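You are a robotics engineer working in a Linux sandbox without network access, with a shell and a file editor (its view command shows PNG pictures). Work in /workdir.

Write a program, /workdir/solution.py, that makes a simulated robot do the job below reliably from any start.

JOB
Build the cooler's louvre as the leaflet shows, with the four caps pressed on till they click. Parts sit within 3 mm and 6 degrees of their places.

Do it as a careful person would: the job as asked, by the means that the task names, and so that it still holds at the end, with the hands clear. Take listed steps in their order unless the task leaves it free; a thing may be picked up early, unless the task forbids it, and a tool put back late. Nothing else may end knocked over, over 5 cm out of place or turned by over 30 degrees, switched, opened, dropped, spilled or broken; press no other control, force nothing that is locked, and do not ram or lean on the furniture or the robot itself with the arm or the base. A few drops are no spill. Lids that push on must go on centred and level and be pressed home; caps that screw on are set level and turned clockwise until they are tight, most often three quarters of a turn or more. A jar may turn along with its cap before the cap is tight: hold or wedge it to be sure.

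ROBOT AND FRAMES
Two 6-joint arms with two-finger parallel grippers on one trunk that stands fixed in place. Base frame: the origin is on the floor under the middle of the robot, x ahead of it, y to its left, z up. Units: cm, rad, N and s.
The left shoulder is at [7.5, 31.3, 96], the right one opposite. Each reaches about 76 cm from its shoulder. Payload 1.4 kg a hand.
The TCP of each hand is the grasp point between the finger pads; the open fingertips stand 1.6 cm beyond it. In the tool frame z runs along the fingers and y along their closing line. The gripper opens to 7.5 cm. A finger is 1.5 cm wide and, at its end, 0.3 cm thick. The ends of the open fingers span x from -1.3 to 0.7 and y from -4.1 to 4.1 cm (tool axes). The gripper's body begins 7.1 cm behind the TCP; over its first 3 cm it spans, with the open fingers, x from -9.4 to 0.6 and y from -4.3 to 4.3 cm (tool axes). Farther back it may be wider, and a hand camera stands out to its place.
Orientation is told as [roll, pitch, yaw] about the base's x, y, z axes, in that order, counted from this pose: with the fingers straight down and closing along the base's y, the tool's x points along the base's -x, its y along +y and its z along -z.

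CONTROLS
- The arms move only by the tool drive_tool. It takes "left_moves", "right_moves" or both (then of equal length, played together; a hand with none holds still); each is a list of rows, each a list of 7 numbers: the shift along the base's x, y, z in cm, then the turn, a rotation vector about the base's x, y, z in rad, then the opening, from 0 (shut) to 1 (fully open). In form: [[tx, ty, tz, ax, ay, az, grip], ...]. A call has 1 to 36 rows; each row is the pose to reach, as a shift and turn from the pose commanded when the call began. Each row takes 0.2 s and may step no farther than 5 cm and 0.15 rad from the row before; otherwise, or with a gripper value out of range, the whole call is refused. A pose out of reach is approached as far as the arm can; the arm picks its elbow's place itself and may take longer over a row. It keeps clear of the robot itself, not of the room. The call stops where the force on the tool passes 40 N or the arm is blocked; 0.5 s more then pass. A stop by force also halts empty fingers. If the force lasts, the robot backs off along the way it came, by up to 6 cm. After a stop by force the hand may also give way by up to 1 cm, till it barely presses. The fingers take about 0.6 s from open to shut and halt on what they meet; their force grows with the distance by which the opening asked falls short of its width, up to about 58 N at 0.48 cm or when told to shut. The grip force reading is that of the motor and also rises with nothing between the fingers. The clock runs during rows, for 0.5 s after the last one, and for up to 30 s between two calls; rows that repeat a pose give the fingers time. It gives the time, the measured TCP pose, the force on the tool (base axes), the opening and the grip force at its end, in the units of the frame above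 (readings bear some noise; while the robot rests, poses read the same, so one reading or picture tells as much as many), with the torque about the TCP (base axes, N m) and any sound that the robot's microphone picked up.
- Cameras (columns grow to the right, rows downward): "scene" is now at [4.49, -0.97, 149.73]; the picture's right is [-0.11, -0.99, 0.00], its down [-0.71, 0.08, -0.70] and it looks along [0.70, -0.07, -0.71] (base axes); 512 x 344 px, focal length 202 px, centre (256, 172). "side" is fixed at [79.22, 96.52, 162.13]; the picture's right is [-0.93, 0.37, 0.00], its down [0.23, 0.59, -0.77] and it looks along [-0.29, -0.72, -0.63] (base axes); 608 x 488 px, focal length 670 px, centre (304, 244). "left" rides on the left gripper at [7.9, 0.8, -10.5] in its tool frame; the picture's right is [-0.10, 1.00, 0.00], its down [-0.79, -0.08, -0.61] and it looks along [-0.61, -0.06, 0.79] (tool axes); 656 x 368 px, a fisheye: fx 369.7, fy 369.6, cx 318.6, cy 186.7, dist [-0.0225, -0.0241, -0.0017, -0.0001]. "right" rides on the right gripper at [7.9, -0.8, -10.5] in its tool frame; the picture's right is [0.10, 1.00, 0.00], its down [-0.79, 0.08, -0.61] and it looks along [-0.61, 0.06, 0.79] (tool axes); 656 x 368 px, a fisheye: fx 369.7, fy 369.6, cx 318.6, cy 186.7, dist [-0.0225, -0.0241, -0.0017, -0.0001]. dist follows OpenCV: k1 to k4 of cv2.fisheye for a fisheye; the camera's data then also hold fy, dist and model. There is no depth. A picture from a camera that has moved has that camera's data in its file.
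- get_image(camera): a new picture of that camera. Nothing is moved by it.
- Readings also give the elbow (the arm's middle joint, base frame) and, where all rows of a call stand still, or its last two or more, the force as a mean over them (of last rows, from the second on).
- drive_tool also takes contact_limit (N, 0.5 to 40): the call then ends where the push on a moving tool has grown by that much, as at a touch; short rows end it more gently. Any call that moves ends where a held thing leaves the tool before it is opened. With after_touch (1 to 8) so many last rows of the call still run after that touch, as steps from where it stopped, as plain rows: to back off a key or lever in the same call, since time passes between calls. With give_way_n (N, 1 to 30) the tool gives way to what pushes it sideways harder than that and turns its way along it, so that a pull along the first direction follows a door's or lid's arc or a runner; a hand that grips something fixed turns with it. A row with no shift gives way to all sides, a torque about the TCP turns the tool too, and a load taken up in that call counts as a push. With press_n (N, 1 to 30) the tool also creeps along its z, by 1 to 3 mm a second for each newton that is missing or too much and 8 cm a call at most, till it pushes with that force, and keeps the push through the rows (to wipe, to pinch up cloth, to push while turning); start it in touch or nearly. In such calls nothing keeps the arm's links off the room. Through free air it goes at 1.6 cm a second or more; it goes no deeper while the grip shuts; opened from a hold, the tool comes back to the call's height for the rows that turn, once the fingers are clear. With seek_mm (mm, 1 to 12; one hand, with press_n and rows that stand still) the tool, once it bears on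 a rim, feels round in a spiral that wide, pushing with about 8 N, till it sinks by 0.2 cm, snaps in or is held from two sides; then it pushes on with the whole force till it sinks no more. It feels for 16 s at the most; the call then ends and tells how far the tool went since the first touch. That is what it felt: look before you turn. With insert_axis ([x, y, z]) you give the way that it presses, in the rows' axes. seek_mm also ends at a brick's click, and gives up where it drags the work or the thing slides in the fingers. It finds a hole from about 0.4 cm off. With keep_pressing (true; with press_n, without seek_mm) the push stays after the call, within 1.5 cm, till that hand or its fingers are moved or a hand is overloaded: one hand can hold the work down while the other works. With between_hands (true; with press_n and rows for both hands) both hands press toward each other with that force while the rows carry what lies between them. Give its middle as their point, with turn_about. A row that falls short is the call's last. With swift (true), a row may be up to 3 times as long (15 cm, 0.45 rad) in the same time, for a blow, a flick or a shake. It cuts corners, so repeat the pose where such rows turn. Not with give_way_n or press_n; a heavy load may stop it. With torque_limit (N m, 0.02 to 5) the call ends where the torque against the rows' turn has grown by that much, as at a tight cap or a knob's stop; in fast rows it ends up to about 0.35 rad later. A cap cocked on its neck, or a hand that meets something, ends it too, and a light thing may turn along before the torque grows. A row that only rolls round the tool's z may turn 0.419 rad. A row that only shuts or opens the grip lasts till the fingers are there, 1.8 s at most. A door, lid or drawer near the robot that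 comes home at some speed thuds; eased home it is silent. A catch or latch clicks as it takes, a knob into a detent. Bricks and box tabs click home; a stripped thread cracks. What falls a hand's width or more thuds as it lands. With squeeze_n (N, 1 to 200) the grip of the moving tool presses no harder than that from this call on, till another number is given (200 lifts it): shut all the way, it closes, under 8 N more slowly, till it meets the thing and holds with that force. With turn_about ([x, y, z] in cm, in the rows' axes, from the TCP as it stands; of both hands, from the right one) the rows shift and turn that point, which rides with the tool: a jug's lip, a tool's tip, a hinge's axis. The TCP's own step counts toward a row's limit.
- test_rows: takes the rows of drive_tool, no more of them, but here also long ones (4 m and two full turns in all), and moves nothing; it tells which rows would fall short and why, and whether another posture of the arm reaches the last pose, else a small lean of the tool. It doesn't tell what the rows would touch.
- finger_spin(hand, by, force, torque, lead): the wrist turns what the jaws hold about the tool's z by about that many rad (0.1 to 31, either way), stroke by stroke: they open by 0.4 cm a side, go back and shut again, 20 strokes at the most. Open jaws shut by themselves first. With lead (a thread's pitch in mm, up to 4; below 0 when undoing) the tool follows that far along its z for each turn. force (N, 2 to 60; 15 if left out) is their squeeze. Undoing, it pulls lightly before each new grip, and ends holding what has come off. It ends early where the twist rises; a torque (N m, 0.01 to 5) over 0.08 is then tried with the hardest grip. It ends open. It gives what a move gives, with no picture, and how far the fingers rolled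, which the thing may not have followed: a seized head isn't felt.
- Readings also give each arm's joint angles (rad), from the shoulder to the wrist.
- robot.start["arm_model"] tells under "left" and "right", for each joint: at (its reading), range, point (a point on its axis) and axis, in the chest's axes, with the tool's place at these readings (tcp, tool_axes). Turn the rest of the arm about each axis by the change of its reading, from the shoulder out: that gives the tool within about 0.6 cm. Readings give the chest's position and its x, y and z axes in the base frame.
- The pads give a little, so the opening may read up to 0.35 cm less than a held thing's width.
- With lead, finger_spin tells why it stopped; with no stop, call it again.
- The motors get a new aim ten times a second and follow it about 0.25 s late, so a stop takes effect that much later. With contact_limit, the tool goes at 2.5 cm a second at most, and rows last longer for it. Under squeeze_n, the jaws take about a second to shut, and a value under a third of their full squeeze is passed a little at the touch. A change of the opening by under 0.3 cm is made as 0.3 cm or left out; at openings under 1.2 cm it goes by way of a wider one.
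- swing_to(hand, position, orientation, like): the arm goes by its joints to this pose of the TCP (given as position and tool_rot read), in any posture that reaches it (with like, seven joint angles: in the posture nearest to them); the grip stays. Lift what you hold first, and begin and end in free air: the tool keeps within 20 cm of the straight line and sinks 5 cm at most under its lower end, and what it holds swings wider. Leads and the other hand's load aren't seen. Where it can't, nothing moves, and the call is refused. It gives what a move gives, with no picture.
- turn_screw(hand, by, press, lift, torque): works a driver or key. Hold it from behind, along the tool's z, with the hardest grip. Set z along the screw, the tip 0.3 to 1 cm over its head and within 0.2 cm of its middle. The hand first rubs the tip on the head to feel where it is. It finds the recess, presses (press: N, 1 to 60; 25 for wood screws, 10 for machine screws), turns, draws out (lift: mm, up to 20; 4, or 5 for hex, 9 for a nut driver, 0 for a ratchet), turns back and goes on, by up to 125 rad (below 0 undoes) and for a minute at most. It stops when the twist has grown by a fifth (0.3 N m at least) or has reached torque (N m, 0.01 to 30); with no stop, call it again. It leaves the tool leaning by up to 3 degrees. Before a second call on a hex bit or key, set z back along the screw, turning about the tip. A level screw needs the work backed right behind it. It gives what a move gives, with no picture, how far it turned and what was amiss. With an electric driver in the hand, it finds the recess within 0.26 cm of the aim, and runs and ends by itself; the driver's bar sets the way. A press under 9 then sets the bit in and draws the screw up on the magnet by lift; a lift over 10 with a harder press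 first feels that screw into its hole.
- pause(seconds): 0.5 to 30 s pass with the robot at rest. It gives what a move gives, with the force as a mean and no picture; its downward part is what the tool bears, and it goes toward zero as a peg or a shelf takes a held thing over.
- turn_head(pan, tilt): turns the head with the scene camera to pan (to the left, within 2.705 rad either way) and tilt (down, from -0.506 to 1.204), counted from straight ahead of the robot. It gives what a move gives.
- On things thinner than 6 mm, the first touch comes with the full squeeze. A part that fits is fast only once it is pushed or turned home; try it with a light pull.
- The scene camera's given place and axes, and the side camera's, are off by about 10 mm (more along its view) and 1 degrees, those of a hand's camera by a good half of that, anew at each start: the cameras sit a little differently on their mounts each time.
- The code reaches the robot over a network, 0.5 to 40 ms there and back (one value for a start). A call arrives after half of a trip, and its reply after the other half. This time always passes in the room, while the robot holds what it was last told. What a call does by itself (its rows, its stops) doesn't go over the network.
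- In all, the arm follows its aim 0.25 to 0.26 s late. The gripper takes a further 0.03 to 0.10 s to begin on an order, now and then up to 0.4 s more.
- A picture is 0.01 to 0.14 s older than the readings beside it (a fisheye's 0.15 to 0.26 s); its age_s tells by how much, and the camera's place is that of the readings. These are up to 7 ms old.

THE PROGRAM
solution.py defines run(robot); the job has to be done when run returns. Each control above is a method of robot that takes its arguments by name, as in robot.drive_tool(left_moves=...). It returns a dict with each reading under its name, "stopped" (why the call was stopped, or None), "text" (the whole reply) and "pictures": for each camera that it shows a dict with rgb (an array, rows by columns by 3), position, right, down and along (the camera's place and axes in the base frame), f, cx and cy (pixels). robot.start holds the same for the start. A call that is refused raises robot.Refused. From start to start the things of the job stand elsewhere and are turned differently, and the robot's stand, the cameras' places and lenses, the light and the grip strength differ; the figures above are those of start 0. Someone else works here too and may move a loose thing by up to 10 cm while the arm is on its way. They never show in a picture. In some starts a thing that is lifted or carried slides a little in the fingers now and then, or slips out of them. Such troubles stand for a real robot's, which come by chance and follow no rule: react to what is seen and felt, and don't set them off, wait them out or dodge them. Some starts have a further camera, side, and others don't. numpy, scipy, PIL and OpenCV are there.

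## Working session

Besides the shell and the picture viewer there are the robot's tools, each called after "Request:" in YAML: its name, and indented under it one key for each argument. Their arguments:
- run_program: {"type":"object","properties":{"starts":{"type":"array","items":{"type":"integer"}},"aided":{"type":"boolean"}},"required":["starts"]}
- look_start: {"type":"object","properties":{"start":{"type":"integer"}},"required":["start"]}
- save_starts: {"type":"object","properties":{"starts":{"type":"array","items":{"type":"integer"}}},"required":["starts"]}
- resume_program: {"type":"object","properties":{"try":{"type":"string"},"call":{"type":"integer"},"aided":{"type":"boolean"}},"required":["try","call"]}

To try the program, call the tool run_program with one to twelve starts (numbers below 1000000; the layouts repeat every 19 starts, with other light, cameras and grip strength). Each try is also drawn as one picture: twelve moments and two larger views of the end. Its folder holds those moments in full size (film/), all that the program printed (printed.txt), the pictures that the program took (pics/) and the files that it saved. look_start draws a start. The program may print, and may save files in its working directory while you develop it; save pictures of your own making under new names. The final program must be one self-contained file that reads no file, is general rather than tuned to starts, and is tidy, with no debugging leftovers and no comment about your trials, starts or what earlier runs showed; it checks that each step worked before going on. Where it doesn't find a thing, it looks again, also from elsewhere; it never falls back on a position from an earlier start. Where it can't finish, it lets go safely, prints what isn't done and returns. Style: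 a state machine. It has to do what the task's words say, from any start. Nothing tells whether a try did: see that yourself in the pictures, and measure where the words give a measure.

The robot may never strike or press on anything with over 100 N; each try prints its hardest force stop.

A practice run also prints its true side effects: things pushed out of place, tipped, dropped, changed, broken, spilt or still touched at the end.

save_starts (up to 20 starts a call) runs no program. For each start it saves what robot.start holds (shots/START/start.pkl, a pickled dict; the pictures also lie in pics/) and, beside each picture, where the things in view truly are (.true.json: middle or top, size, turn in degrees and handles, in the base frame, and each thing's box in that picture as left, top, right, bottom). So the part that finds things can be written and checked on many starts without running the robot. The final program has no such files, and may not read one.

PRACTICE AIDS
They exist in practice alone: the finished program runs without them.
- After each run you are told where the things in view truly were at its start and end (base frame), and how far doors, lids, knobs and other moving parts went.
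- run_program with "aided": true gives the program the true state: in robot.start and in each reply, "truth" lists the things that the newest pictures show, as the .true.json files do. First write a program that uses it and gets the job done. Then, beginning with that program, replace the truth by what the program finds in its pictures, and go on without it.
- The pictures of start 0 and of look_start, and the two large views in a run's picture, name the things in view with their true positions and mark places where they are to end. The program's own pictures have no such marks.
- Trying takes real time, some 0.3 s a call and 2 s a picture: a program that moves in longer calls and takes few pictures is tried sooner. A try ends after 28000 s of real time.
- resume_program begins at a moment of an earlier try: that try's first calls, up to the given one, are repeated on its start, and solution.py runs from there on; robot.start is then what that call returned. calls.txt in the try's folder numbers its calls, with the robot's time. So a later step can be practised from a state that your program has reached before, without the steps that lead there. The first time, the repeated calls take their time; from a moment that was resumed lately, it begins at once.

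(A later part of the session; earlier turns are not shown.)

```bash
cd /workdir && cat src/l_job.py src/f_parts.py
```

```text
# ---------------------------------------------------------------- the job

WANTED = {VANE: 8, STRIP: 2, LINK_BAR: 1, CAP: 4}
SEATED = (0.45, 0.45, 0.3)              # how far from its seat a part may be seen
PATIENCE = 15                           # failed steps after which the job is given up


def tour(world, places):
    """Pictures from these places of both hands."""
    views = []
    for hand in world.hands:
        for place in places:
            travel(world, hand, lookout(hand, *place), 0.0)
            views.append(hand.view())
        travel(world, hand, lookout(hand, *PARKING))
        hand.parked = True
    return views


def peer(world):
    """Pictures of the table just behind the frame, which its far rail hides from the other places."""
    views = []
    for hand in world.hands:
        for middle in (-9, 0, 9):
            points = apply(world.frame.T, grid(middle + span(4, 2), [0], [-0.4])) + 10 * world.bench.away
            if watch(world, hand, points):
                views.append(hand.view())
        park(world, hand)
    return views


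def rounds(world):
    """Pictures of the table, from more and more places."""
    yield tour(world, LOOKOUTS)
    if world.bench:
        yield peer(world)
    yield tour(world, MORE_LOOKOUTS)


def missing(world, kind):
    return WANTED[kind] - len(world.all(kind))


def place_stand(world, views):
    """Finds the stand with its vanes: at the start, or when one of them is lost because it has been moved."""
    old = world.all(STAND)
    standing = [thing for thing in world.things + world.lost[-1:] if thing.place in old]
    if not old or world.lost[-1] in standing:
        slots = [(inv(vane.place.T) @ vane.T)[0, 3] for vane in standing] or SLOTS
        T = find_stand(world, views, slots, *old)
        if T is not None and all(np.linalg.norm((stand.T - T)[:3, 3]) > 1.2 for stand in old):
            stand = Thing(STAND, T)
            world.things = [thing for thing in world.things if thing not in old + standing]
            world.things += [stand] + [Thing(VANE, T @ pose([x, 0, VANE.foot]), stand) for x in slots]


def take_stock(world, views):
    """Adds the things that the pictures show and that are still missing; True if none is missing then."""
    if missing(world, VANE):
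        place_stand(world, views)
    for kind in WANTED:
        if missing(world, kind) and (kind is not VANE or world.lost):
            world.things += find_loose(world, views, kind, missing(world, kind))
    strips = world.all(STRIP)
    if len(strips) == 2 and not world.all(REST):
        world.things.append(Thing(REST, world.resting(REST, (strips[0].T + strips[1].T)[:3, 3] / 2, yaw_of(strips[0].T))))
    note("found", [len(world.all(kind)) for kind in WANTED], *[f"{c.T[:2, 3]}{getattr(c, 'note', '')}" for c in world.all(CAP)])  #D
    return not any(missing(world, kind) for kind in WANTED)


def seats(world):
    """The frame's seats in the leaflet's order; of a kind, those farthest from the parts come first."""
    places = {VANE: [(x, 0, HANG) for x in SLOTS], LINK_BAR: [(0, 0, 1.75)], STRIP: [(0, s * RAIL, RAIL_TOP) for s in SIDES],
              CAP: grid([-POST, POST], [-RAIL, RAIL], [RAIL_TOP + 1.0])}
    found = []
    for kind, points in places.items():
        source = np.mean([thing.T[:3, 3] for thing in world.all(kind)] + [BASES["right"]], axis=0)
        found += sorted((Place(kind, world.frame.T @ pose(p), True) for p in points),
                        key=lambda place: -np.linalg.norm(place.T[:3, 3] - source))
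    return found


class Job:
    """The state machine: each state does its step and returns the next state."""

    def __init__(self, robot):
        self.robot, self.world = robot, World(robot)
        self.seats, self.shunned = [], []
        self.move = self.goal = self.eyes = None
        self.troubles = self.strokes = self.searches = 0

    def run(self):
        state = self.survey
        while state:
            note("STATE", state.__name__)  #D
            try:
                state = state()
            except (Trouble, self.robot.Refused, np.linalg.LinAlgError) as trouble:
                note("TROUBLE", str(trouble))  #D
                state = self.recover(trouble) if state != self.finish else self.report

    def empty_seats(self):
        return [seat for seat in self.seats if not any(thing.place is seat for thing in self.world.things)]

    # ------------------------------------------------------------ states

    def survey(self):
        """Finds the frame, the table and the parts."""
        world, views = self.world, []
        for more in rounds(world):
            for hand in world.hands * (not world.bench):
                own = [view for view in more if view.hand is hand]
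                if not views:
                    hand.calibrate([hand.first_view] + own[:2])
                for view in own:
                    view.tool = hand.pose_at(view.joints)
                find_frame(world, own)
            views += more
            if world.frame:
                anchor(world, more if world.bench else views + views)
                world.bench = Bench(world, views)
                if take_stock(world, views):
                    break
        if not world.frame:
            print("The frame was not found.")
            return self.report
        self.seats = seats(world)
        return self.choose

    def search(self):
        """Looks again for the parts that are missing."""
        views = []
        self.searches += 1
        for more in rounds(self.world):
            anchor(self.world, more)
            views += more
            if take_stock(self.world, views):
                break
        return self.choose

    def choose(self):
        """Picks the next move: awkward caps are fetched early, then the seats are filled in order."""
        world, empty, self.move = self.world, self.empty_seats(), None
        if not empty or self.troubles > PATIENCE:
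            return self.finish
        planner, seat = Planner(world, self.shunned), empty[0]
        if self.searches < len(world.lost):
            return self.search
        self.move = self.fetching(planner) if seat.kind is not CAP else None
        if not self.move:
            filled = self.seats[:self.seats.index(seat)]
            things = [thing for thing in world.all(seat.kind) if thing.place not in filled]
            if seat.kind is CAP:
                things = [thing for thing in things if thing.place not in self.seats]
            things = [thing for thing in things if np.linalg.norm((thing.T - seat.T)[:3, 3]) < 2.2] or things
            self.move = cheapest(planner.direct(thing, seat) for thing in things)
            if things and (not self.move or self.move.cost > (EASY if seat.kind is VANE else 7)):
                spots = {VANE: empty[1:], STRIP: rest_spots(world)}.get(seat.kind) or table_spots(world, seat.kind)
                spots = [spot for spot in spots if spot.kind is seat.kind and plausible(world, spot)]
                self.move = cheapest([self.move, planner.by_way_of(things, spots, seat)])
        if self.move:
            m = self.move; note("MOVE", m.thing.kind.name, m.hand.side, m.cost, "lean", m.grip.lean, "tilt", np.degrees(np.arcsin(-m.grip.T[2, 0])), m.thing.T[:2, 3], m.place.T[:2, 3], m.place.seat)  #D
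            return self.take
        if missing(world, seat.kind) and self.searches < len(world.lost) + 2:
            return self.search
        print(f"No {seat.kind.name} that a hand can bring to its seat was found.")
        return self.finish

    def tidied(self):
        """The world as it will be once a strip that is in use has been put back."""
        world = copy.copy(self.world)
        world.things = world.things + ([Thing(STRIP, self.move.place.T)] if self.move else [])
        return world

    def awkward_caps(self, limit):
        """The loose caps whose grip would cost more than that once the other parts are in the frame,
        each with its cost as things stand, the cheapest first."""
        now, later = self.tidied(), self.tidied()
        caps = [cap for cap in now.all(CAP) if cap.place is None]
        for _ in range(2):
            later.things = [t for t in now.things if t.kind not in WANTED] + caps + [Thing(LOUVRE, now.frame.T)]
            caps = [cap for cap in caps if taking_cost(later, cap, cap.T) + 1.5 * cap.misses > limit]
        return sorted(((taking_cost(now, cap, cap.T) + 1.5 * cap.misses, cap) for cap in caps), key=lambda pair: pair[0])

    def fetching(self, planner):
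        """A move that brings an awkward cap to a better place: by hand if that is safe, else with a strip.
        Where neither will do, the caps beside it are cleared away first."""
        def by_hand(cap):
            return cheapest(planner.direct(cap, spot) for spot in table_spots(world, CAP, 5))

        def clearing(cap):
            beside = [c for c in world.all(CAP) if c.place is None and 0 < np.linalg.norm((c.T - cap.T)[:3, 3]) < 13]
            return cheapest(by_hand(c) for c in beside if taking_cost(world, c, c.T) + 1.5 * c.misses <= HARD)

        world, awkward = self.world, self.awkward_caps(EASY)
        move = by_hand(awkward[0][1]) if awkward and awkward[0][0] <= HARD else None
        for cost, cap in self.awkward_caps(HARD) if awkward and not move else []:
            move = move or (cost > HARD and self.strokes < 14 and planner.sweeping(cap)) or clearing(cap) or by_hand(cap)
        return move

    def take(self):
        take(self.world, self.move)
        return self.sweep if self.move.sweeps else self.carry

    def sweep(self):
        """With a strip in hand, sweeps a cap that no hand can take well."""
        world, move = self.world, self.move
        self.strokes += 1
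        for cost, cap in self.awkward_caps(HARD):
            if cost > HARD and self.strokes < 16:
                ways = lanes(self.tidied(), cap)
                stroke = best_stroke(world, move.hand, move.thing, cap, ways, inv(move.thing.grip)[None], np.zeros(1))
                if stroke:
                    note("STROKE", cost, cap.T[:2, 3], stroke.cost, yaw_of(stroke.lane) / DEG, stroke.length, np.degrees(np.arcsin(abs(stroke.plough[2, 0]))))  #D
                    cap.misses = 0
                    sweep(world, move, stroke)
                    return self.sweep
        return self.carry

    def carry(self):
        self.goal, self.eyes = bring(self.world, self.move)
        return self.set_in

    def set_in(self):
        set_in(self.world, self.eyes, self.move, self.goal)
        return self.press if self.move.place.seat and self.move.thing.kind is CAP else self.release

    def press(self):
        """Presses a cap on till it clicks; without a click, only a look can tell that it is home."""
        hand = self.move.hand
        for attempt in range(2):
            press_home(hand)
            if hand.clicked:
                return self.release
        note("NO CLICK")  #D
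        behold(self.world, self.eyes, self.move)
        hand.clicked = misses(self.move.thing, self.goal)[0, 2] < 0.15
        if not hand.clicked:
            raise Trouble("the cap did not click home")
        return self.release

    def release(self):
        move = self.move
        let_go(move)
        if move.place.seat and move.thing.kind is CAP and not move.hand.clicked:
            raise Trouble("the cap came loose again")
        if not check_place(self.world, self.eyes, move.thing, self.goal, SEATED if move.place.seat else np.inf):
            raise Trouble(f"the {move.thing.kind.name} does not sit in its seat")
        move.thing.place = move.place
        move.thing.T = self.goal if move.place.seat else slid(self.goal, move.thing.T)
        return self.choose

    def recover(self, trouble):
        """The state to go on with after a step has failed."""
        print(f"A step failed: {trouble}.")
        self.troubles += 1
        move = self.move
        if isinstance(trouble, Lost):
            self.world.forget(trouble.thing)
        if not move or self.troubles > 2 * PATIENCE:
            return self.choose
        if not isinstance(trouble, Lost):
            self.shunned.append((move.hand, move.grip))
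            move.thing.misses += 1
        if move.hand.load and move.place is move.origin:
            return self.set_down
        return self.back_off

    def back_off(self):
        """Draws the hand up; what it still holds goes back to where it was taken."""
        move = self.move
        move.hand.slide(shifted(move.hand.T, LIFT * EZ), 0.8)
        move.place, move.sweeps = move.origin, False
        return self.carry if move.hand.load else self.choose

    def set_down(self):
        """Lets go of a thing that can't be put back, on whatever lies under it."""
        move, self.move = self.move, None
        put_down(self.world, move)
        self.world.forget(move.thing)
        return self.choose

    def finish(self):
        for hand in self.world.hands * bool(self.world.bench):
            park(self.world, hand)
        return self.report

    def report(self):
        left = [seat.kind.name for seat in self.empty_seats()]
        if left or not self.seats:
            print("Not done:", ", ".join(f"{left.count(name)} x {name}" for name in dict.fromkeys(left)) or "everything")
        else:
            print("The louvre is built.")


def run(robot):
    Job(robot).run()
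# ---------------------------------------------------------------- the parts (cm, each from the middle of its foot)

SIDES = (1, -1)
SLOTS = (np.arange(8) - 3.5) * 2.8      # the vanes' places along the frame
RAIL, RAIL_TOP = 7.5, 3.9               # the rails' middle lines, across the frame, and their height
POST, POST_TOP = 12.2, 6.1              # the posts' places along the rails, and their height
PIN = 2.6                               # the height of a vane's pins over its foot
HANG = 0.75                             # the height of a seated vane's foot in the frame
BOARD = 0.6                             # the jig's board under the frame
TABLE_GUESS = 74.0                      # where the search for the frame begins
HALF_TURN = level((0, 0, 0), np.pi)


class Kind:
    """A sort of thing: shape and colour for pictures, boxes to keep clear of, and its foot's height at rest."""

    def __init__(self, name, shape, colour, boxes, foot):
        self.name, self.shape, self.colour, self.foot = name, shape, colour, foot
        boxes = np.sort(np.array(boxes, float), axis=1)
        self.middles, self.halves = boxes.mean(1), (boxes[:, 1] - boxes[:, 0]) / 2
        self.hull = box(boxes[:, 0].min(0), boxes[:, 1].max(0))
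        self.axis = np.eye(3)[np.argmax(self.hull[-1] - self.hull[0])]
        self.sight_points = grid(*(a + (b - a) * np.array([0, 0.04, 0.15, 0.5, 0.85, 0.96, 1] if b - a > 6 else [0, 1])
                                   for a, b in zip(*self.hull[[0, -1]])))
        self.skin = np.vstack([grid(*(np.linspace(a, b, int((b - a) / 2.5) + 2) for a, b in zip(*ends)))
                               for ends in boxes])

    def distance(self, points):
        out = np.abs(points[:, None] - self.middles) - self.halves
        return (np.linalg.norm(np.maximum(out, 0), axis=2) + np.minimum(out.max(2), 0)).min(1)


def frame_kind():
    blocks, rods = [], []
    boxes = [((-15.0, -9.8, -BOARD), (15.0, 9.8, 0.0))]
    for s in SIDES:
        blocks.append(box((-13.4, s * 6.8, 0), (13.4, s * 8.2, 3.1)))
        for a, b in zip(np.r_[-13.4, SLOTS + 0.31], np.r_[SLOTS - 0.31, 13.4]):
            first = [(a, RAIL_TOP)] if a == -13.4 else [(a, RAIL_TOP - 0.2), (a + 0.2, RAIL_TOP)]
            last = [(b, RAIL_TOP)] if b == 13.4 else [(b, RAIL_TOP - 0.2), (b - 0.2, RAIL_TOP)]
            blocks.append(prism([(a, 3.1), (b, 3.1)] + first + last, 1, s * 6.8, s * 8.2))
        blocks.append(box((s * 12.4, -6.8, 0), (s * 13.4, 6.8, 3.5)))
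        rods += [((t * POST, s * RAIL, RAIL_TOP), (t * POST, s * RAIL, POST_TOP - 0.12), 0.275) for t in SIDES]
        boxes += [((-13.4, s * 6.8, 0), (13.4, s * 8.2, RAIL_TOP)), ((s * 12.4, -8.2, 0), (s * 13.4, 8.2, 3.5)),
                  ((-15.0, s * 8.2, 0), (15.0, s * 9.8, 1.1)), ((s * 13.4, -9.8, 0), (s * 15.0, 9.8, 1.1))]
        boxes += [((t * POST - 0.3, s * RAIL - 0.3, 0), (t * POST + 0.3, s * RAIL + 0.3, POST_TOP)) for t in SIDES]
    return Kind("frame", Shape(blocks, rods, pitch=0.25), "grey", boxes, BOARD)


def vane_kind():
    blocks = [box((-0.15, -6.62, 0), (0.15, 6.62, 1.8))]
    blocks += [prism([(s * 0.7, 1.8), (s * 6.62, 1.8), (s * 6.62, 3.4), (s * 0.9, 3.4), (s * 0.7, 3.2)], 0, -0.15, 0.15)
               for s in SIDES]
    rods = [((0, s * 6.62, PIN), (0, s * 8.1, PIN), 0.27) for s in SIDES]
    boxes = [((-0.15, -6.6, 0), (0.15, 6.6, 3.4)), ((-0.25, -8.1, 2.35), (0.25, 8.1, 2.85))]
    return Kind("vane", Shape(blocks, rods, pitch=0.15), "cream", boxes, 0.6)


def link_kind():
    body, knob = ((-10.8, -0.6, 0), (10.8, 0.6, 2.0)), ((-0.95, -0.55, 2.0), (0.95, 0.55, 4.2))
    blocks = [box((-10.8, -0.6, 0.8), body[1]), box(*knob)]
    blocks += [box((a, -0.6, 0), (b, 0.6, 0.8)) for a, b in zip(np.r_[-10.8, SLOTS + 0.2], np.r_[SLOTS - 0.2, 10.8])]
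    return Kind("link bar", Shape(blocks), "orange", [body, knob], 0.0)


def strip_kind():
    body = (-13.0, -0.7, 0), (13.0, 0.7, 1.0)
    shape = Shape([box((-12.985, -0.685, 0.015), (12.985, 0.685, 0.985))], rings=[((s * POST, 0, 1.0), EZ, 0.32) for s in SIDES], pitch=0.12)
    shape.core = grid(span(12, 1.0), [0.0], [0.5])
    return Kind("keeper strip", shape, "blue", [body], 1.2)


FRAME, VANE, LINK_BAR, STRIP = frame_kind(), vane_kind(), link_kind(), strip_kind()
CAP = Kind("cap", Shape([], [((0, 0, 0), (0, 0, 1.43), 0.8)], pitch=0.1), "black",
           [((-0.75, -0.75, 0), (0.75, 0.75, 1.6))], 0.0)
LOUVRE = Kind("louvre", None, None, [((-13.4, -8.2, 0), (13.4, 8.2, 5.2))], BOARD)
STAND = Kind("vane stand", None, None, [((-11.5, -5.0, 0), (11.5, 5.0, 1.5))], 0.0)
REST = Kind("strip rest", None, None,
            [((s * 6.5, -4.5, 0), (s * 7.5, 4.5, 1.2)) for s in SIDES] + [((-7, -0.5, 0), (7, 0.5, 1.2))], 0.0)
TRUNK = Kind("robot's trunk", None, None, [((-20, -60, 60), (16.2, 60, 86.4)), ((-6, -6, 86), (6, 6, 150))] +
             [((0, s * 23.7, 86), (12.4, s * 36.3, 98.2)) for s in SIDES], 0.0)


# ---------------------------------------------------------------- the gripper (tool axes)

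FULL = 7.5                              # the widest opening
# A finger's cross-sections: z, how far it reaches back along x, and its thickness.
FINGER = np.array([(1.6, -0.6, 0.15), (1.3, -1.3, 0.2), (-1.04, -2.94, 0.62), (-5.13, -5.8, 2.32), (-6.0, -6.4, 2.32)])
FRONT = 0.68
CAMERA = np.array([8.4, 0.0, -12.6])    # the middle of its housing
FINGER_SHAPES = [Shape([np.vstack([box((back, 0, z), (FRONT, s * thick, z)) for z, back, thick in sections])
                        for sections in (FINGER[:3], FINGER[2:])], pitch=9) for s in SIDES]
CARRIAGE_SHAPE = Shape([box((-9.4, -6.2, -9.0), (0.75, 6.2, -5.9))], pitch=9)
BODY_SHAPE = Shape([], [((-4.4, 0, -8.0), (-4.4, 0, -22.0), 4.2), ((0, 0, -12.0), (9.0, 0, -10.5), 1.3)], pitch=9)


def finger_edges(width):
    """The edges of the fingers that their own camera sees plainly."""
    lines = [((FRONT, 0.2, 1.28), (FRONT, 0.58, -0.83), 16), ((FRONT, 0.72, -1.286), (FRONT, 2.066, -4.516), 24),
             ((FRONT, 0.045, 1.6), (FRONT, 0.1, 1.6), 2)]
    if width > 3:
        lines.append(((-1.7, 0.006, 0.76), (-4.783, 0.048, -3.72), 24))
    return Wire([((a + EY * width / 2) * [1, s, 1], (b + EY * width / 2) * [1, s, 1], n)
                 for a, b, n in lines for s in SIDES])
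```

```bash
cd /workdir && cat src/a_geom.py src/b_shape.py src/c_view.py src/d_fit.py src/e_kin.py
```

```text
import copy
import re

import cv2
import numpy as np
from scipy import ndimage
from scipy.spatial import ConvexHull, cKDTree
from scipy.spatial.distance import cdist
from scipy.spatial.transform import Rotation

# ---------------------------------------------------------------- rigid poses

EX, EY, EZ = np.eye(3)
DOWN = np.diag([-1.0, 1.0, -1.0])      # the tool's axes at roll = pitch = yaw = 0
DEG = np.pi / 180


def unit(v):
    return v / np.maximum(np.linalg.norm(v, axis=-1, keepdims=True), 1e-12)


def turn(vector):
    return cv2.Rodrigues(np.array(vector, float))[0]


def turn_of(rot):
    return Rotation.from_matrix(rot).as_rotvec()


def pose(position=(0, 0, 0), rot=None):
    T = np.eye(4)
    T[:3, 3] = position
    if rot is not None:
        T[:3, :3] = rot
    return T


def level(position, yaw=0.0):
    return pose(position, turn(EZ * yaw))


def inv(T):
    return pose(-T[:3, :3].T @ T[:3, 3], T[:3, :3].T)


def apply(T, points):
    if T.ndim == 2:
        return np.asarray(points, float) @ T[:3, :3].T + T[:3, 3]
    return points @ np.swapaxes(T[..., :3, :3], -1, -2) + T[..., None, :3, 3]


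def nudge(step):
    """The pose for six numbers: a shift and a rotation vector."""
    return pose(step[:3], turn(step[3:]))


def step_of(T):
    return np.r_[T[:3, 3], turn_of(T[:3, :3])]


def shifted(T, shift):
    T = T.copy()
    T[..., :3, 3] += shift
    return T


def change(start, end):
    """The shift and turn from one pose to another, in the base's axes."""
    return np.r_[end[:3, 3] - start[:3, 3], turn_of(end[:3, :3] @ start[:3, :3].T)]


def changed(T, step):
    return pose(T[:3, 3] + step[:3], turn(step[3:]) @ T[:3, :3])


def slid(T, toward):
    """T, moved as near to another pose as sliding on a level plane can bring it."""
    return changed(T, change(T, toward) * [1, 1, 0, 0, 0, 1])


def yaw_of(T):
    return np.arctan2(T[1, 0], T[0, 0])


def wrap(angle, period=2 * np.pi):
    return (angle + period / 2) % period - period / 2


def grid(*axes):
    return np.stack(np.meshgrid(*axes, indexing="ij"), -1).reshape(-1, len(axes))


def span(half, step):
    n = int(round(half / step))
    return np.arange(-n, n + 1) * step


# ---------------------------------------------------------------- solid models

def box(low, high):
    return grid(*zip(low, high))


def prism(outline, axis, low, high):
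    return np.array([np.insert(np.array(p, float), axis, c) for p in outline for c in (low, high)])


class Shape:
    """A union of convex blocks (corner lists) and rods (end, end, radius), with its edges."""

    def __init__(self, blocks, rods=(), rings=(), pitch=0.2):
        self.rods = [(np.array(a, float), np.array(b, float), r) for a, b, r in rods]
        self.pitch = pitch
        angles = np.arange(10) * np.pi / 5
        round_blocks = [np.vstack([self.circle(end, b - a, r, angles)[0] for end in (a, b)])
                        for a, b, r in self.rods]
        self.blocks = [np.unique(np.array(b, float), axis=0) for b in blocks] + round_blocks
        planes = [np.unique(ConvexHull(b).equations.round(5), axis=0) for b in self.blocks]
        self.planes = np.vstack(planes).astype(np.float32)
        self.firsts = np.cumsum([0] + [len(p) for p in planes[:-1]])
        self.corners = np.vstack(self.blocks)
        solid = self.blocks[:len(blocks)] or self.blocks
        self.core = np.vstack([0.6 * b + 0.4 * b.mean(0) for b in solid])
        points, tangents = [np.zeros((0, 3))], [np.zeros((0, 3))]
        for corners, faces in zip(self.blocks[:len(blocks)], planes):
            on = np.abs(corners @ faces[:, :3].T + faces[:, 3]) < 1e-3
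            for i, j in zip(*np.nonzero(np.triu(on.astype(int) @ on.T >= 2, 1))):
                line, way = self._line(corners[i], corners[j])
                n1, n2 = faces[on[i] & on[j], :3][:2]
                if n1 @ n2 < 0.95:
                    keep = self._is_crease(line, way[0], n1, n2)
                    points.append(line[keep])
                    tangents.append(way[keep])
        for centre, axis, r in list(rings) + [(e, b - a, r) for a, b, r in self.rods for e in (a, b)]:
            count = max(10, int(2 * np.pi * r / pitch))
            line, way = self.circle(centre, axis, r, np.arange(count) * 2 * np.pi / count)
            points.append(line)
            tangents.append(way)
        self.points, self.tangents = np.vstack(points), np.vstack(tangents)

    @staticmethod
    def circle(centre, axis, radius, angles):
        axis = unit(np.array(axis, float))
        u = unit(np.cross(axis, np.eye(3)[np.argmin(np.abs(axis))]))
        out = np.outer(np.cos(angles), u) + np.outer(np.sin(angles), np.cross(axis, u))
        return centre + radius * out, np.cross(axis, out)

    def _line(self, a, b):
        count = max(1, int(np.linalg.norm(b - a) / self.pitch))
        part = (np.arange(count) + 0.5) / count
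        return a + np.outer(part, b - a), np.tile(unit(b - a), (count, 1))

    def _is_crease(self, line, way, n1, n2):
        """False where a neighbouring block buries the edge or continues its face."""
        out = np.linalg.solve(np.array([n1, n2, way]), [[1, 1, -1], [1, -1, 1], [0, 0, 0]]).T
        filled = sum((self.depth(line + 0.02 * o) < 0).astype(int) for o in out)
        return filled % 2 == 0

    def depth(self, points):
        """About the distance of points from the solid, negative inside."""
        return np.maximum.reduceat(points @ self.planes[:, :3].T + self.planes[:, 3], self.firsts, 1).min(1)

    def edges(self, eye):
        """Points and directions along all creases and the rods' outlines as seen from eye."""
        points, tangents = [self.points], [self.tangents]
        for a, b, r in self.rods:
            side = r * unit(np.cross(b - a, eye - a))
            for s in (side, -side):
                line, way = self._line(a + s, b + s)
                points.append(line)
                tangents.append(way)
        return np.vstack(points), np.vstack(tangents)

    def hides(self, eye, points, margin=-0.015):
        """Whether the solid, grown by margin, lies between eye and each point."""
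        normals = self.planes[:, :3]
        room = (margin - self.planes[:, 3] - normals @ eye).astype(np.float32)
        rate = (points - eye).astype(np.float32) @ normals.T
        rate[np.abs(rate) < 1e-7] = 1e-7
        t = room / rate
        enter = np.maximum.reduceat(np.where(rate < 0, t, 0), self.firsts, 1)
        leave = np.minimum.reduceat(np.where(rate > 0, t, 1), self.firsts, 1)
        return (np.maximum(enter, 0) < np.minimum(leave, 1)).any(1)


class Wire:
    """Straight edges alone: (end, end, number of points)."""

    def __init__(self, lines):
        self.points = np.vstack([np.linspace(a, b, n) for a, b, n in lines])
        self.tangents = np.vstack([np.tile(unit(np.subtract(b, a)), (n, 1)) for a, b, n in lines])

    def edges(self, eye):
        return self.points, self.tangents

    def hides(self, eye, points, margin):
        return np.zeros(len(points), bool)


# ---------------------------------------------------------------- pictures

GAMMA = 1.6                             # a blurred edge is steepest at its true place in brightness to this power


def ramp(value, zero, one):
    return np.clip((value - zero) / (one - zero), 0, 1)


class Picture:
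    """One fisheye picture of a hand camera; points are in the camera's axes."""

    def __init__(self, data):
        self.rgb = np.asarray(data["rgb"])
        self.focal = np.float32([data["f"], data["fy"]])
        self.centre = np.float32([data["cx"], data["cy"]])
        self.dist = [float(k) for k in data["dist"]]
        self.size = np.array(self.rgb.shape[1::-1])
        self.tone = np.log(cv2.GaussianBlur(np.float32(self.rgb), (0, 0), 0.7) + 25)
        self.light = cv2.GaussianBlur(np.float32(self.rgb) ** GAMMA, (0, 0), 0.7)
        self._responses, self._likeness = {}, {}

    def _bend(self, angle):
        k, t = self.dist, angle * angle
        return 1 + t * (k[0] + t * (k[1] + t * (k[2] + t * k[3])))

    def project(self, points):
        radius = np.sqrt(points[..., 0] ** 2 + points[..., 1] ** 2 + 1e-12)
        angle = np.arctan2(radius, points[..., 2])
        scale = angle * self._bend(np.minimum(angle, 1.3)) / radius
        return points[..., :2] * scale[..., None] * self.focal + self.centre

    def rays(self, pixels):
        flat = (np.asarray(pixels, float) - self.centre) / self.focal
        bent = np.maximum(np.linalg.norm(flat, axis=-1), 1e-9)
        angle = bent
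        for _ in range(6):
            angle = bent / self._bend(angle)
        return np.concatenate([flat * (np.sin(angle) / bent)[..., None], np.cos(angle)[..., None]], -1)

    def inside(self, pixels, border=3):
        within = (pixels > border) & (pixels < np.float32(self.size - 1 - border))
        return within[..., 0] & within[..., 1]

    @staticmethod
    def sample(image, pixels):
        shape = pixels.shape[:-1]
        flat = pixels.reshape(len(pixels), -1, 2).astype(np.float32)
        values = cv2.remap(image, flat[..., 0], flat[..., 1], cv2.INTER_LINEAR, borderMode=cv2.BORDER_REPLICATE)
        return values.reshape(shape + image.shape[2:])

    def response(self, blur=0):
        """For eight directions, how much each pixel looks like an edge across that direction."""
        if blur not in self._responses:
            if blur:
                layers = [cv2.GaussianBlur(cv2.dilate(np.float32(m), np.ones((3, 3))), (0, 0), blur) for m in self.response()]
            else:
                gx, gy = (cv2.Sobel(self.tone, cv2.CV_32F, *order, scale=0.125) for order in ((1, 0), (0, 1)))
                xx, xy, yy = ((a * b).mean(2) for a, b in ((gx, gx), (gx, gy), (gy, gy)))
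                floor = 0.012 ** 2 + 3 * np.median(xx + yy)
                across = (np.cos(a) ** 2 * xx + np.sin(2 * a) * xy + np.sin(a) ** 2 * yy
                          for a in np.arange(8) * np.pi / 8)
                layers = [np.maximum(3 * part - 2 * (xx + yy), 0) / (xx + yy + floor) for part in across]
            self._responses[blur] = np.array(layers, np.float16)
        return self._responses[blur]

    def likeness(self, colour):
        """From 0 to 1, how well each pixel has that colour, judged against the table's wood."""
        if not self._likeness:
            red, green, blue = np.moveaxis(self.tone, -1, 0)
            warm = red - blue
            near = np.s_[:self.size[1] * 2 // 3]
            wood = warm[near] > min(0.25, np.percentile(warm[near], 70))
            wood_warm, wood_red, wood_green = (np.median(m[near][wood]) for m in (warm, red, green))
            plain = ramp(warm, 0.7 * wood_warm, 0.35 * wood_warm) * ramp(warm, -0.45, -0.3)
            blueness = ramp(warm, -0.2, -0.45)
            self._likeness = {
                "blue": blueness,
                "orange": ramp(warm - wood_warm, 0.15, 0.45) * ramp(red - wood_red, -0.25, 0.05),
                "white": plain * ramp(green - wood_green, 0.0, 0.35),
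                "cream": ramp(warm, 1.1 * wood_warm, 0.6 * wood_warm) * ramp(green - wood_green, 0.0, 0.3),
                "grey": plain * ramp(green - wood_green, 0.65, 0.4),
                "black": plain * ramp(red - wood_red, -0.25, -0.55) * (1 - cv2.dilate(blueness, np.ones((5, 5)))),
                "wood": ramp(warm, 0.4 * wood_warm, 0.7 * wood_warm)}
        return self._likeness[colour].astype(np.float32)

    def find_edges(self, pixels, normals, reach):
        """Along each normal, the offset in pixels of the likeliest edge, and a weight from 0 to 1."""
        steps = span(reach + 1.0, 0.5)
        lines = pixels[:, None] + steps[:, None] * normals[:, None]
        along = (normals[:, ::-1] * [1, -1])[:, None]
        profile = sum(self.sample(self.light, lines + k * along) for k in (-1.2, 0, 1.2)) / 3
        mean = profile.mean(1, keepdims=True) + 1
        profile = profile / (GAMMA * mean * (1 + 25 / mean ** (1 / GAMMA)))
        slope = np.sqrt(((profile[:, 2:] - profile[:, :-2]) ** 2).mean(2))
        before, middle, after = slope[:, :-2], slope[:, 1:-1], slope[:, 2:]
        steps = steps[2:-2]
        strength = middle ** 2 / (middle ** 2 + 0.025 ** 2) * ((middle >= before) & (middle >= after))
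        best = np.argmax(strength * np.sqrt(middle) * np.exp(-1.5 * (steps / reach) ** 2), 1)
        pick = np.arange(len(best)), best
        curve = np.minimum(before[pick] - 2 * middle[pick] + after[pick], -1e-9)
        fine = np.clip(0.25 * (before[pick] - after[pick]) / curve, -0.25, 0.25)
        return steps[best] + fine, strength[pick]


# ---------------------------------------------------------------- fitting models to pictures

def direction(normals):
    """Which of eight directions in the picture each normal has."""
    return np.round(np.arctan2(normals[:, 1], normals[:, 0]) * 8 / np.pi).astype(int) % 8


class Sight:
    """A shape at a pose in a picture's camera axes; one that is not used only hides the others."""

    def __init__(self, picture, shape, T, used=True, margin=-0.015, colour=None, weight=1.0):
        self.picture, self.shape, self.T = picture, shape, T
        self.used, self.margin, self.colour, self.weight = used, margin, colour, weight

    def hides(self, points, margin=None):
        back = inv(self.T)
        return self.shape.hides(back[:3, 3], apply(back, points), self.margin if margin is None else margin)

    def in_view(self, points, sights):
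        """Which of the points (shape's axes) lie in the picture, with no other shape before them."""
        seen = apply(self.T, points)
        free = (seen[:, 2] > 1) & self.picture.inside(self.picture.project(seen))
        for other in sights:
            if other.picture is self.picture and other is not self and free.any():
                free[free] = ~other.hides(seen[free])
        return free

    def outline(self, sights, most=700):
        """The visible edge points (shape's axes) and their normals in the picture."""
        picture, most = self.picture, int(most * self.weight)
        points, tangents = self.shape.edges(inv(self.T)[:3, 3])
        seen = apply(self.T, points)
        pixels = picture.project(seen)
        way = picture.project(apply(self.T, points + 0.05 * tangents)) - pixels
        size = 0.05 * picture.focal[0] / np.linalg.norm(seen, axis=1)
        index = np.nonzero((seen[:, 2] > 1) & picture.inside(pixels) & (np.linalg.norm(way, axis=1) > 0.15 * size))[0]
        index = index[::max(1, len(index) // (4 * most))]
        if len(index):
            index = index[~self.hides(seen[index], -0.015)]
        index = index[self.in_view(points[index], sights)]
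        normals = unit(way[index, ::-1] * [1, -1])
        if len(index) > 1:
            i, j = cKDTree(pixels[index]).query_pairs(3.0, output_type="ndarray").T
            apart = np.abs(((pixels[index[i]] - pixels[index[j]]) * normals[i]).sum(1))
            twin = (np.abs((normals[i] * normals[j]).sum(1)) > 0.85) & (apart > 0.8) & (apart < 2.0)
            single = ~np.isin(np.arange(len(index)), np.r_[i[twin], j[twin]])
            if single.mean() > 0.3:
                index, normals = index[single], normals[single]
        keep = np.unique(np.linspace(0, len(index) - 1, min(most, len(index))).astype(int))
        return points[index[keep]], normals[keep]

    def pixels(self, points):
        return self.picture.project(apply(self.T, points))

    def ends_score(self, sights, axis, shifts):
        """How well a long shape's ends lie on the picture, for each shift along its axis."""
        points, normals = self.outline(sights)
        along = points @ axis
        way = unit(self.pixels(points + 0.05 * axis) - self.pixels(points))
        ends = (np.abs((way * normals).sum(1)) > 0.4) & (np.abs(along) > 0.7 * (self.shape.corners @ axis).max())
        if not ends.any():
            return np.zeros(len(shifts))
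        moved, outward = points[ends] + shifts[:, None, None] * axis, 0.25 * np.sign(along[ends, None]) * axis
        u, v = np.moveaxis(np.clip(self.pixels(moved) + 0.5, 0, self.picture.size - 1).astype(int), -1, 0)
        inner, outer = (self.picture.sample(self.picture.likeness(self.colour), self.pixels(moved - s * outward)) for s in SIDES)
        return (self.picture.response(0.8)[direction(normals[ends]), v, u] + 0.7 * (inner - outer)).sum(1)


def search(scene, start, offsets, blur, most=120):
    """How well scene(start + offset) lies on its pictures, for each offset; shifts are taken as linear."""
    sights = scene(start)
    moved = [scene(start + 1e-3 * e) if offsets[:, k].any() else sights for k, e in enumerate(np.eye(len(start)))]
    batches = np.array_split(offsets.astype(np.float32), len(offsets) // 1000 + 1)

    def mean_on(n, points, layers, which, unseen):
        """For each offset, the mean of a layer for each point at the pixel where that point shows."""
        picture, seen, means = sights[n].picture, apply(sights[n].T, points), []
        rates = np.array([(apply(m[n].T, points) - seen) / 1e-3 for m in moved], np.float32)
        for batch in batches:
            pixels = picture.project(seen.astype(np.float32) + np.tensordot(batch, rates, 1))
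            u, v = np.moveaxis(np.clip(pixels + 0.5, 0, np.float32(picture.size - 1)).astype(np.int32), -1, 0)
            means.append(np.where(picture.inside(pixels, 1), layers[which, v, u], np.float32(unseen)).mean(1, np.float32))
        return np.concatenate(means)

    total, count = np.zeros(len(offsets)), 0
    for n, sight in enumerate(sights):
        points, normals = sight.outline(sights, most) if sight.used else ((), ())
        if len(points) < 4:
            continue
        score = mean_on(n, points, sight.picture.response(blur), direction(normals), 0.2)
        core = sight.shape.core[sight.in_view(sight.shape.core, sights)][:most] if sight.colour else ()
        if len(core):
            score += 0.4 * mean_on(n, core, sight.picture.likeness(sight.colour)[None], 0, 0.5)
        total += len(points) * score
        count += len(points)
    return total / max(count, 1)


def home_in(scene, start, sigma, tries=4000):
    """The numbers, within a few sigma of start, at which the scene lies best on its pictures."""
    random = np.random.default_rng(0)
    x = start
    for scale, blur, count in ((1.2, 3.0, tries), (0.4, 1.5, tries // 3), (0.15, 0.8, tries // 5)):
        offsets = random.standard_normal((count, len(x))) * sigma * scale
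        offsets[0] = 0
        strain = (((x + offsets - start) / np.maximum(sigma, 1e-6)) ** 2).sum(1)
        x = x + offsets[np.argmax(search(scene, x, offsets, blur) - 0.002 * strain)]
    return x


class Fit:
    """Adjusts the numbers x of scene(x) till its shapes lie on the edges of their pictures.

    Beforehand x is zero, give or take sigma. Afterwards `match` tells for each sight the share
    of its edge points that lie on an edge, and `count` how many there are."""

    def __init__(self, scene, sigma, start=None, reaches=(4, 3, 2, 2, 1.5)):
        sigma = np.asarray(sigma, float)
        x = np.zeros(len(sigma)) if start is None else np.array(start, float)
        outlines = None
        for stage, reach in enumerate(reaches):
            sights = scene(x)
            if stage % 2 == 0:
                outlines = {n: s.outline(sights) for n, s in enumerate(sights) if s.used}
            moved = [scene(x + 1e-4 * e) for e in np.eye(len(x))]
            self.match, self.count = np.zeros(len(sights)), np.zeros(len(sights), int)
            rows, misses, weights = [np.zeros((0, len(x)))], [[]], [[]]
            for n, (points, normals) in outlines.items():
                if len(points) < 4:
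                    continue
                pixels = sights[n].pixels(points)
                miss, weight = sights[n].picture.find_edges(pixels, normals, max(reach, 2.0))
                rates = [((m[n].pixels(points) - pixels) * normals).sum(1) / 1e-4 for m in moved]
                self.match[n], self.count[n] = np.mean(weight * (np.abs(miss) < 1.0)), len(points)
                rows.append(np.array(rates).T)
                misses.append(miss)
                alike = np.abs(normals @ normals.T) > 0.92
                weights.append(weight * sights[n].weight ** 2 / (1 + alike.sum(1) / 20))
            rows, misses, weights = np.vstack(rows), np.hstack(misses), np.hstack(weights)
            step = np.zeros(len(x))
            for _ in range(5):
                trust = weights / (1 + ((misses - rows @ step) / (0.35 * reach)) ** 2) ** 2 / 0.4 ** 2
                self.information = rows.T @ (trust[:, None] * rows) + np.diag(sigma ** -2.0)
                step = np.linalg.solve(self.information, rows.T @ (trust * misses) - x / sigma ** 2)
            x = x + step
        self.x, self.sights = x, scene(x)
        self.covariance = np.linalg.inv(self.information)
        self.quality = self.match @ self.count / max(self.count.sum(), 1)


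# ---------------------------------------------------------------- kinematics of an arm

BASES = {"left": np.array([6.0, 30.0, 96.0]), "right": np.array([6.0, -30.0, 96.0])}
SHOULDER, UPPER, FORE, LINK = 2.0, 26.4, np.hypot(24.5, 6.0), 7.4
WRIST_TO_TCP = np.array([4.4, 0.0, 16.63])
# Joints: heading, shoulder, elbow (0 is straight), wrist pitch, wrist yaw, roll.
LOWEST = np.array([-2.5, -1.536, 0.0, -1.296, -1.536, -2.059])
HIGHEST = np.array([2.5, 2.059, 2.8, 1.776, 1.536, 2.059])


def about(axis, angles):
    """Rotations about a coordinate axis, one for each angle."""
    i, j = (axis + 1) % 3, (axis + 2) % 3
    rot = np.zeros(np.shape(angles) + (3, 3))
    rot[..., axis, axis] = 1
    rot[..., i, i] = rot[..., j, j] = np.cos(angles)
    rot[..., j, i] = np.sin(angles)
    rot[..., i, j] = -rot[..., j, i]
    return rot


def poses(positions, rots):
    T = np.zeros(np.shape(rots)[:-2] + (4, 4))
    T[..., :3, :3], T[..., :3, 3], T[..., 3, 3] = rots, positions, 1
    return T


def skeleton(side, joints):
    """The places of shoulder, elbow and the two wrist joints."""
    slopes = np.cumsum(joints[..., 1:4], -1)
    lengths = np.array([UPPER, FORE, LINK])
    out, up = (np.insert(np.cumsum(lengths * f(slopes), -1), 0, 0, -1) for f in (np.sin, np.cos))
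    heading = joints[..., :1]
    return BASES[side] + np.stack([(out + SHOULDER) * np.cos(heading), (out + SHOULDER) * np.sin(heading), up], -1)


def forward(side, joints):
    q = np.moveaxis(joints, -1, 0)
    rots = about(2, q[0]) @ about(1, q[1] + q[2] + q[3] - np.pi) @ about(0, q[4]) @ about(2, q[5]) @ DOWN
    return poses(skeleton(side, joints)[..., 3, :] + rots @ WRIST_TO_TCP, rots)


def inverse(side, T, bend=0.0):
    """The joints for tool poses, with at least that bend of the elbow, and the arm's reach to spare in cm."""
    wrist = T[..., :3, 3] - T[..., :3, :3] @ WRIST_TO_TCP - BASES[side]
    heading = np.arctan2(wrist[..., 1], wrist[..., 0])
    M = about(2, -heading) @ T[..., :3, :3] @ DOWN
    pitch = np.arctan2(M[..., 0, 2], M[..., 2, 2])
    out = np.hypot(wrist[..., 0], wrist[..., 1]) - SHOULDER + LINK * np.sin(pitch)
    up = wrist[..., 2] + LINK * np.cos(pitch)
    distance = np.hypot(out, up)
    elbow = np.arccos(np.clip((distance ** 2 - UPPER ** 2 - FORE ** 2) / (2 * UPPER * FORE), -1, np.cos(bend)))
    shoulder = np.arctan2(out, up) - np.arctan2(FORE * np.sin(elbow), UPPER + FORE * np.cos(elbow))
    joints = np.stack([heading, shoulder, elbow, pitch + np.pi - shoulder - elbow,
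                       -np.arcsin(np.clip(M[..., 1, 2], -1, 1)), np.arctan2(M[..., 1, 0], M[..., 1, 1])], -1)
    return joints, UPPER + FORE - distance


def jacobian(side, joints):
    """Shift (cm) and turn of the tool in the base's axes per radian of each joint, a row a joint."""
    T = forward(side, joints)
    return np.array([change(T, moved) / 1e-5 for moved in forward(side, joints + 1e-5 * np.eye(6))])
```

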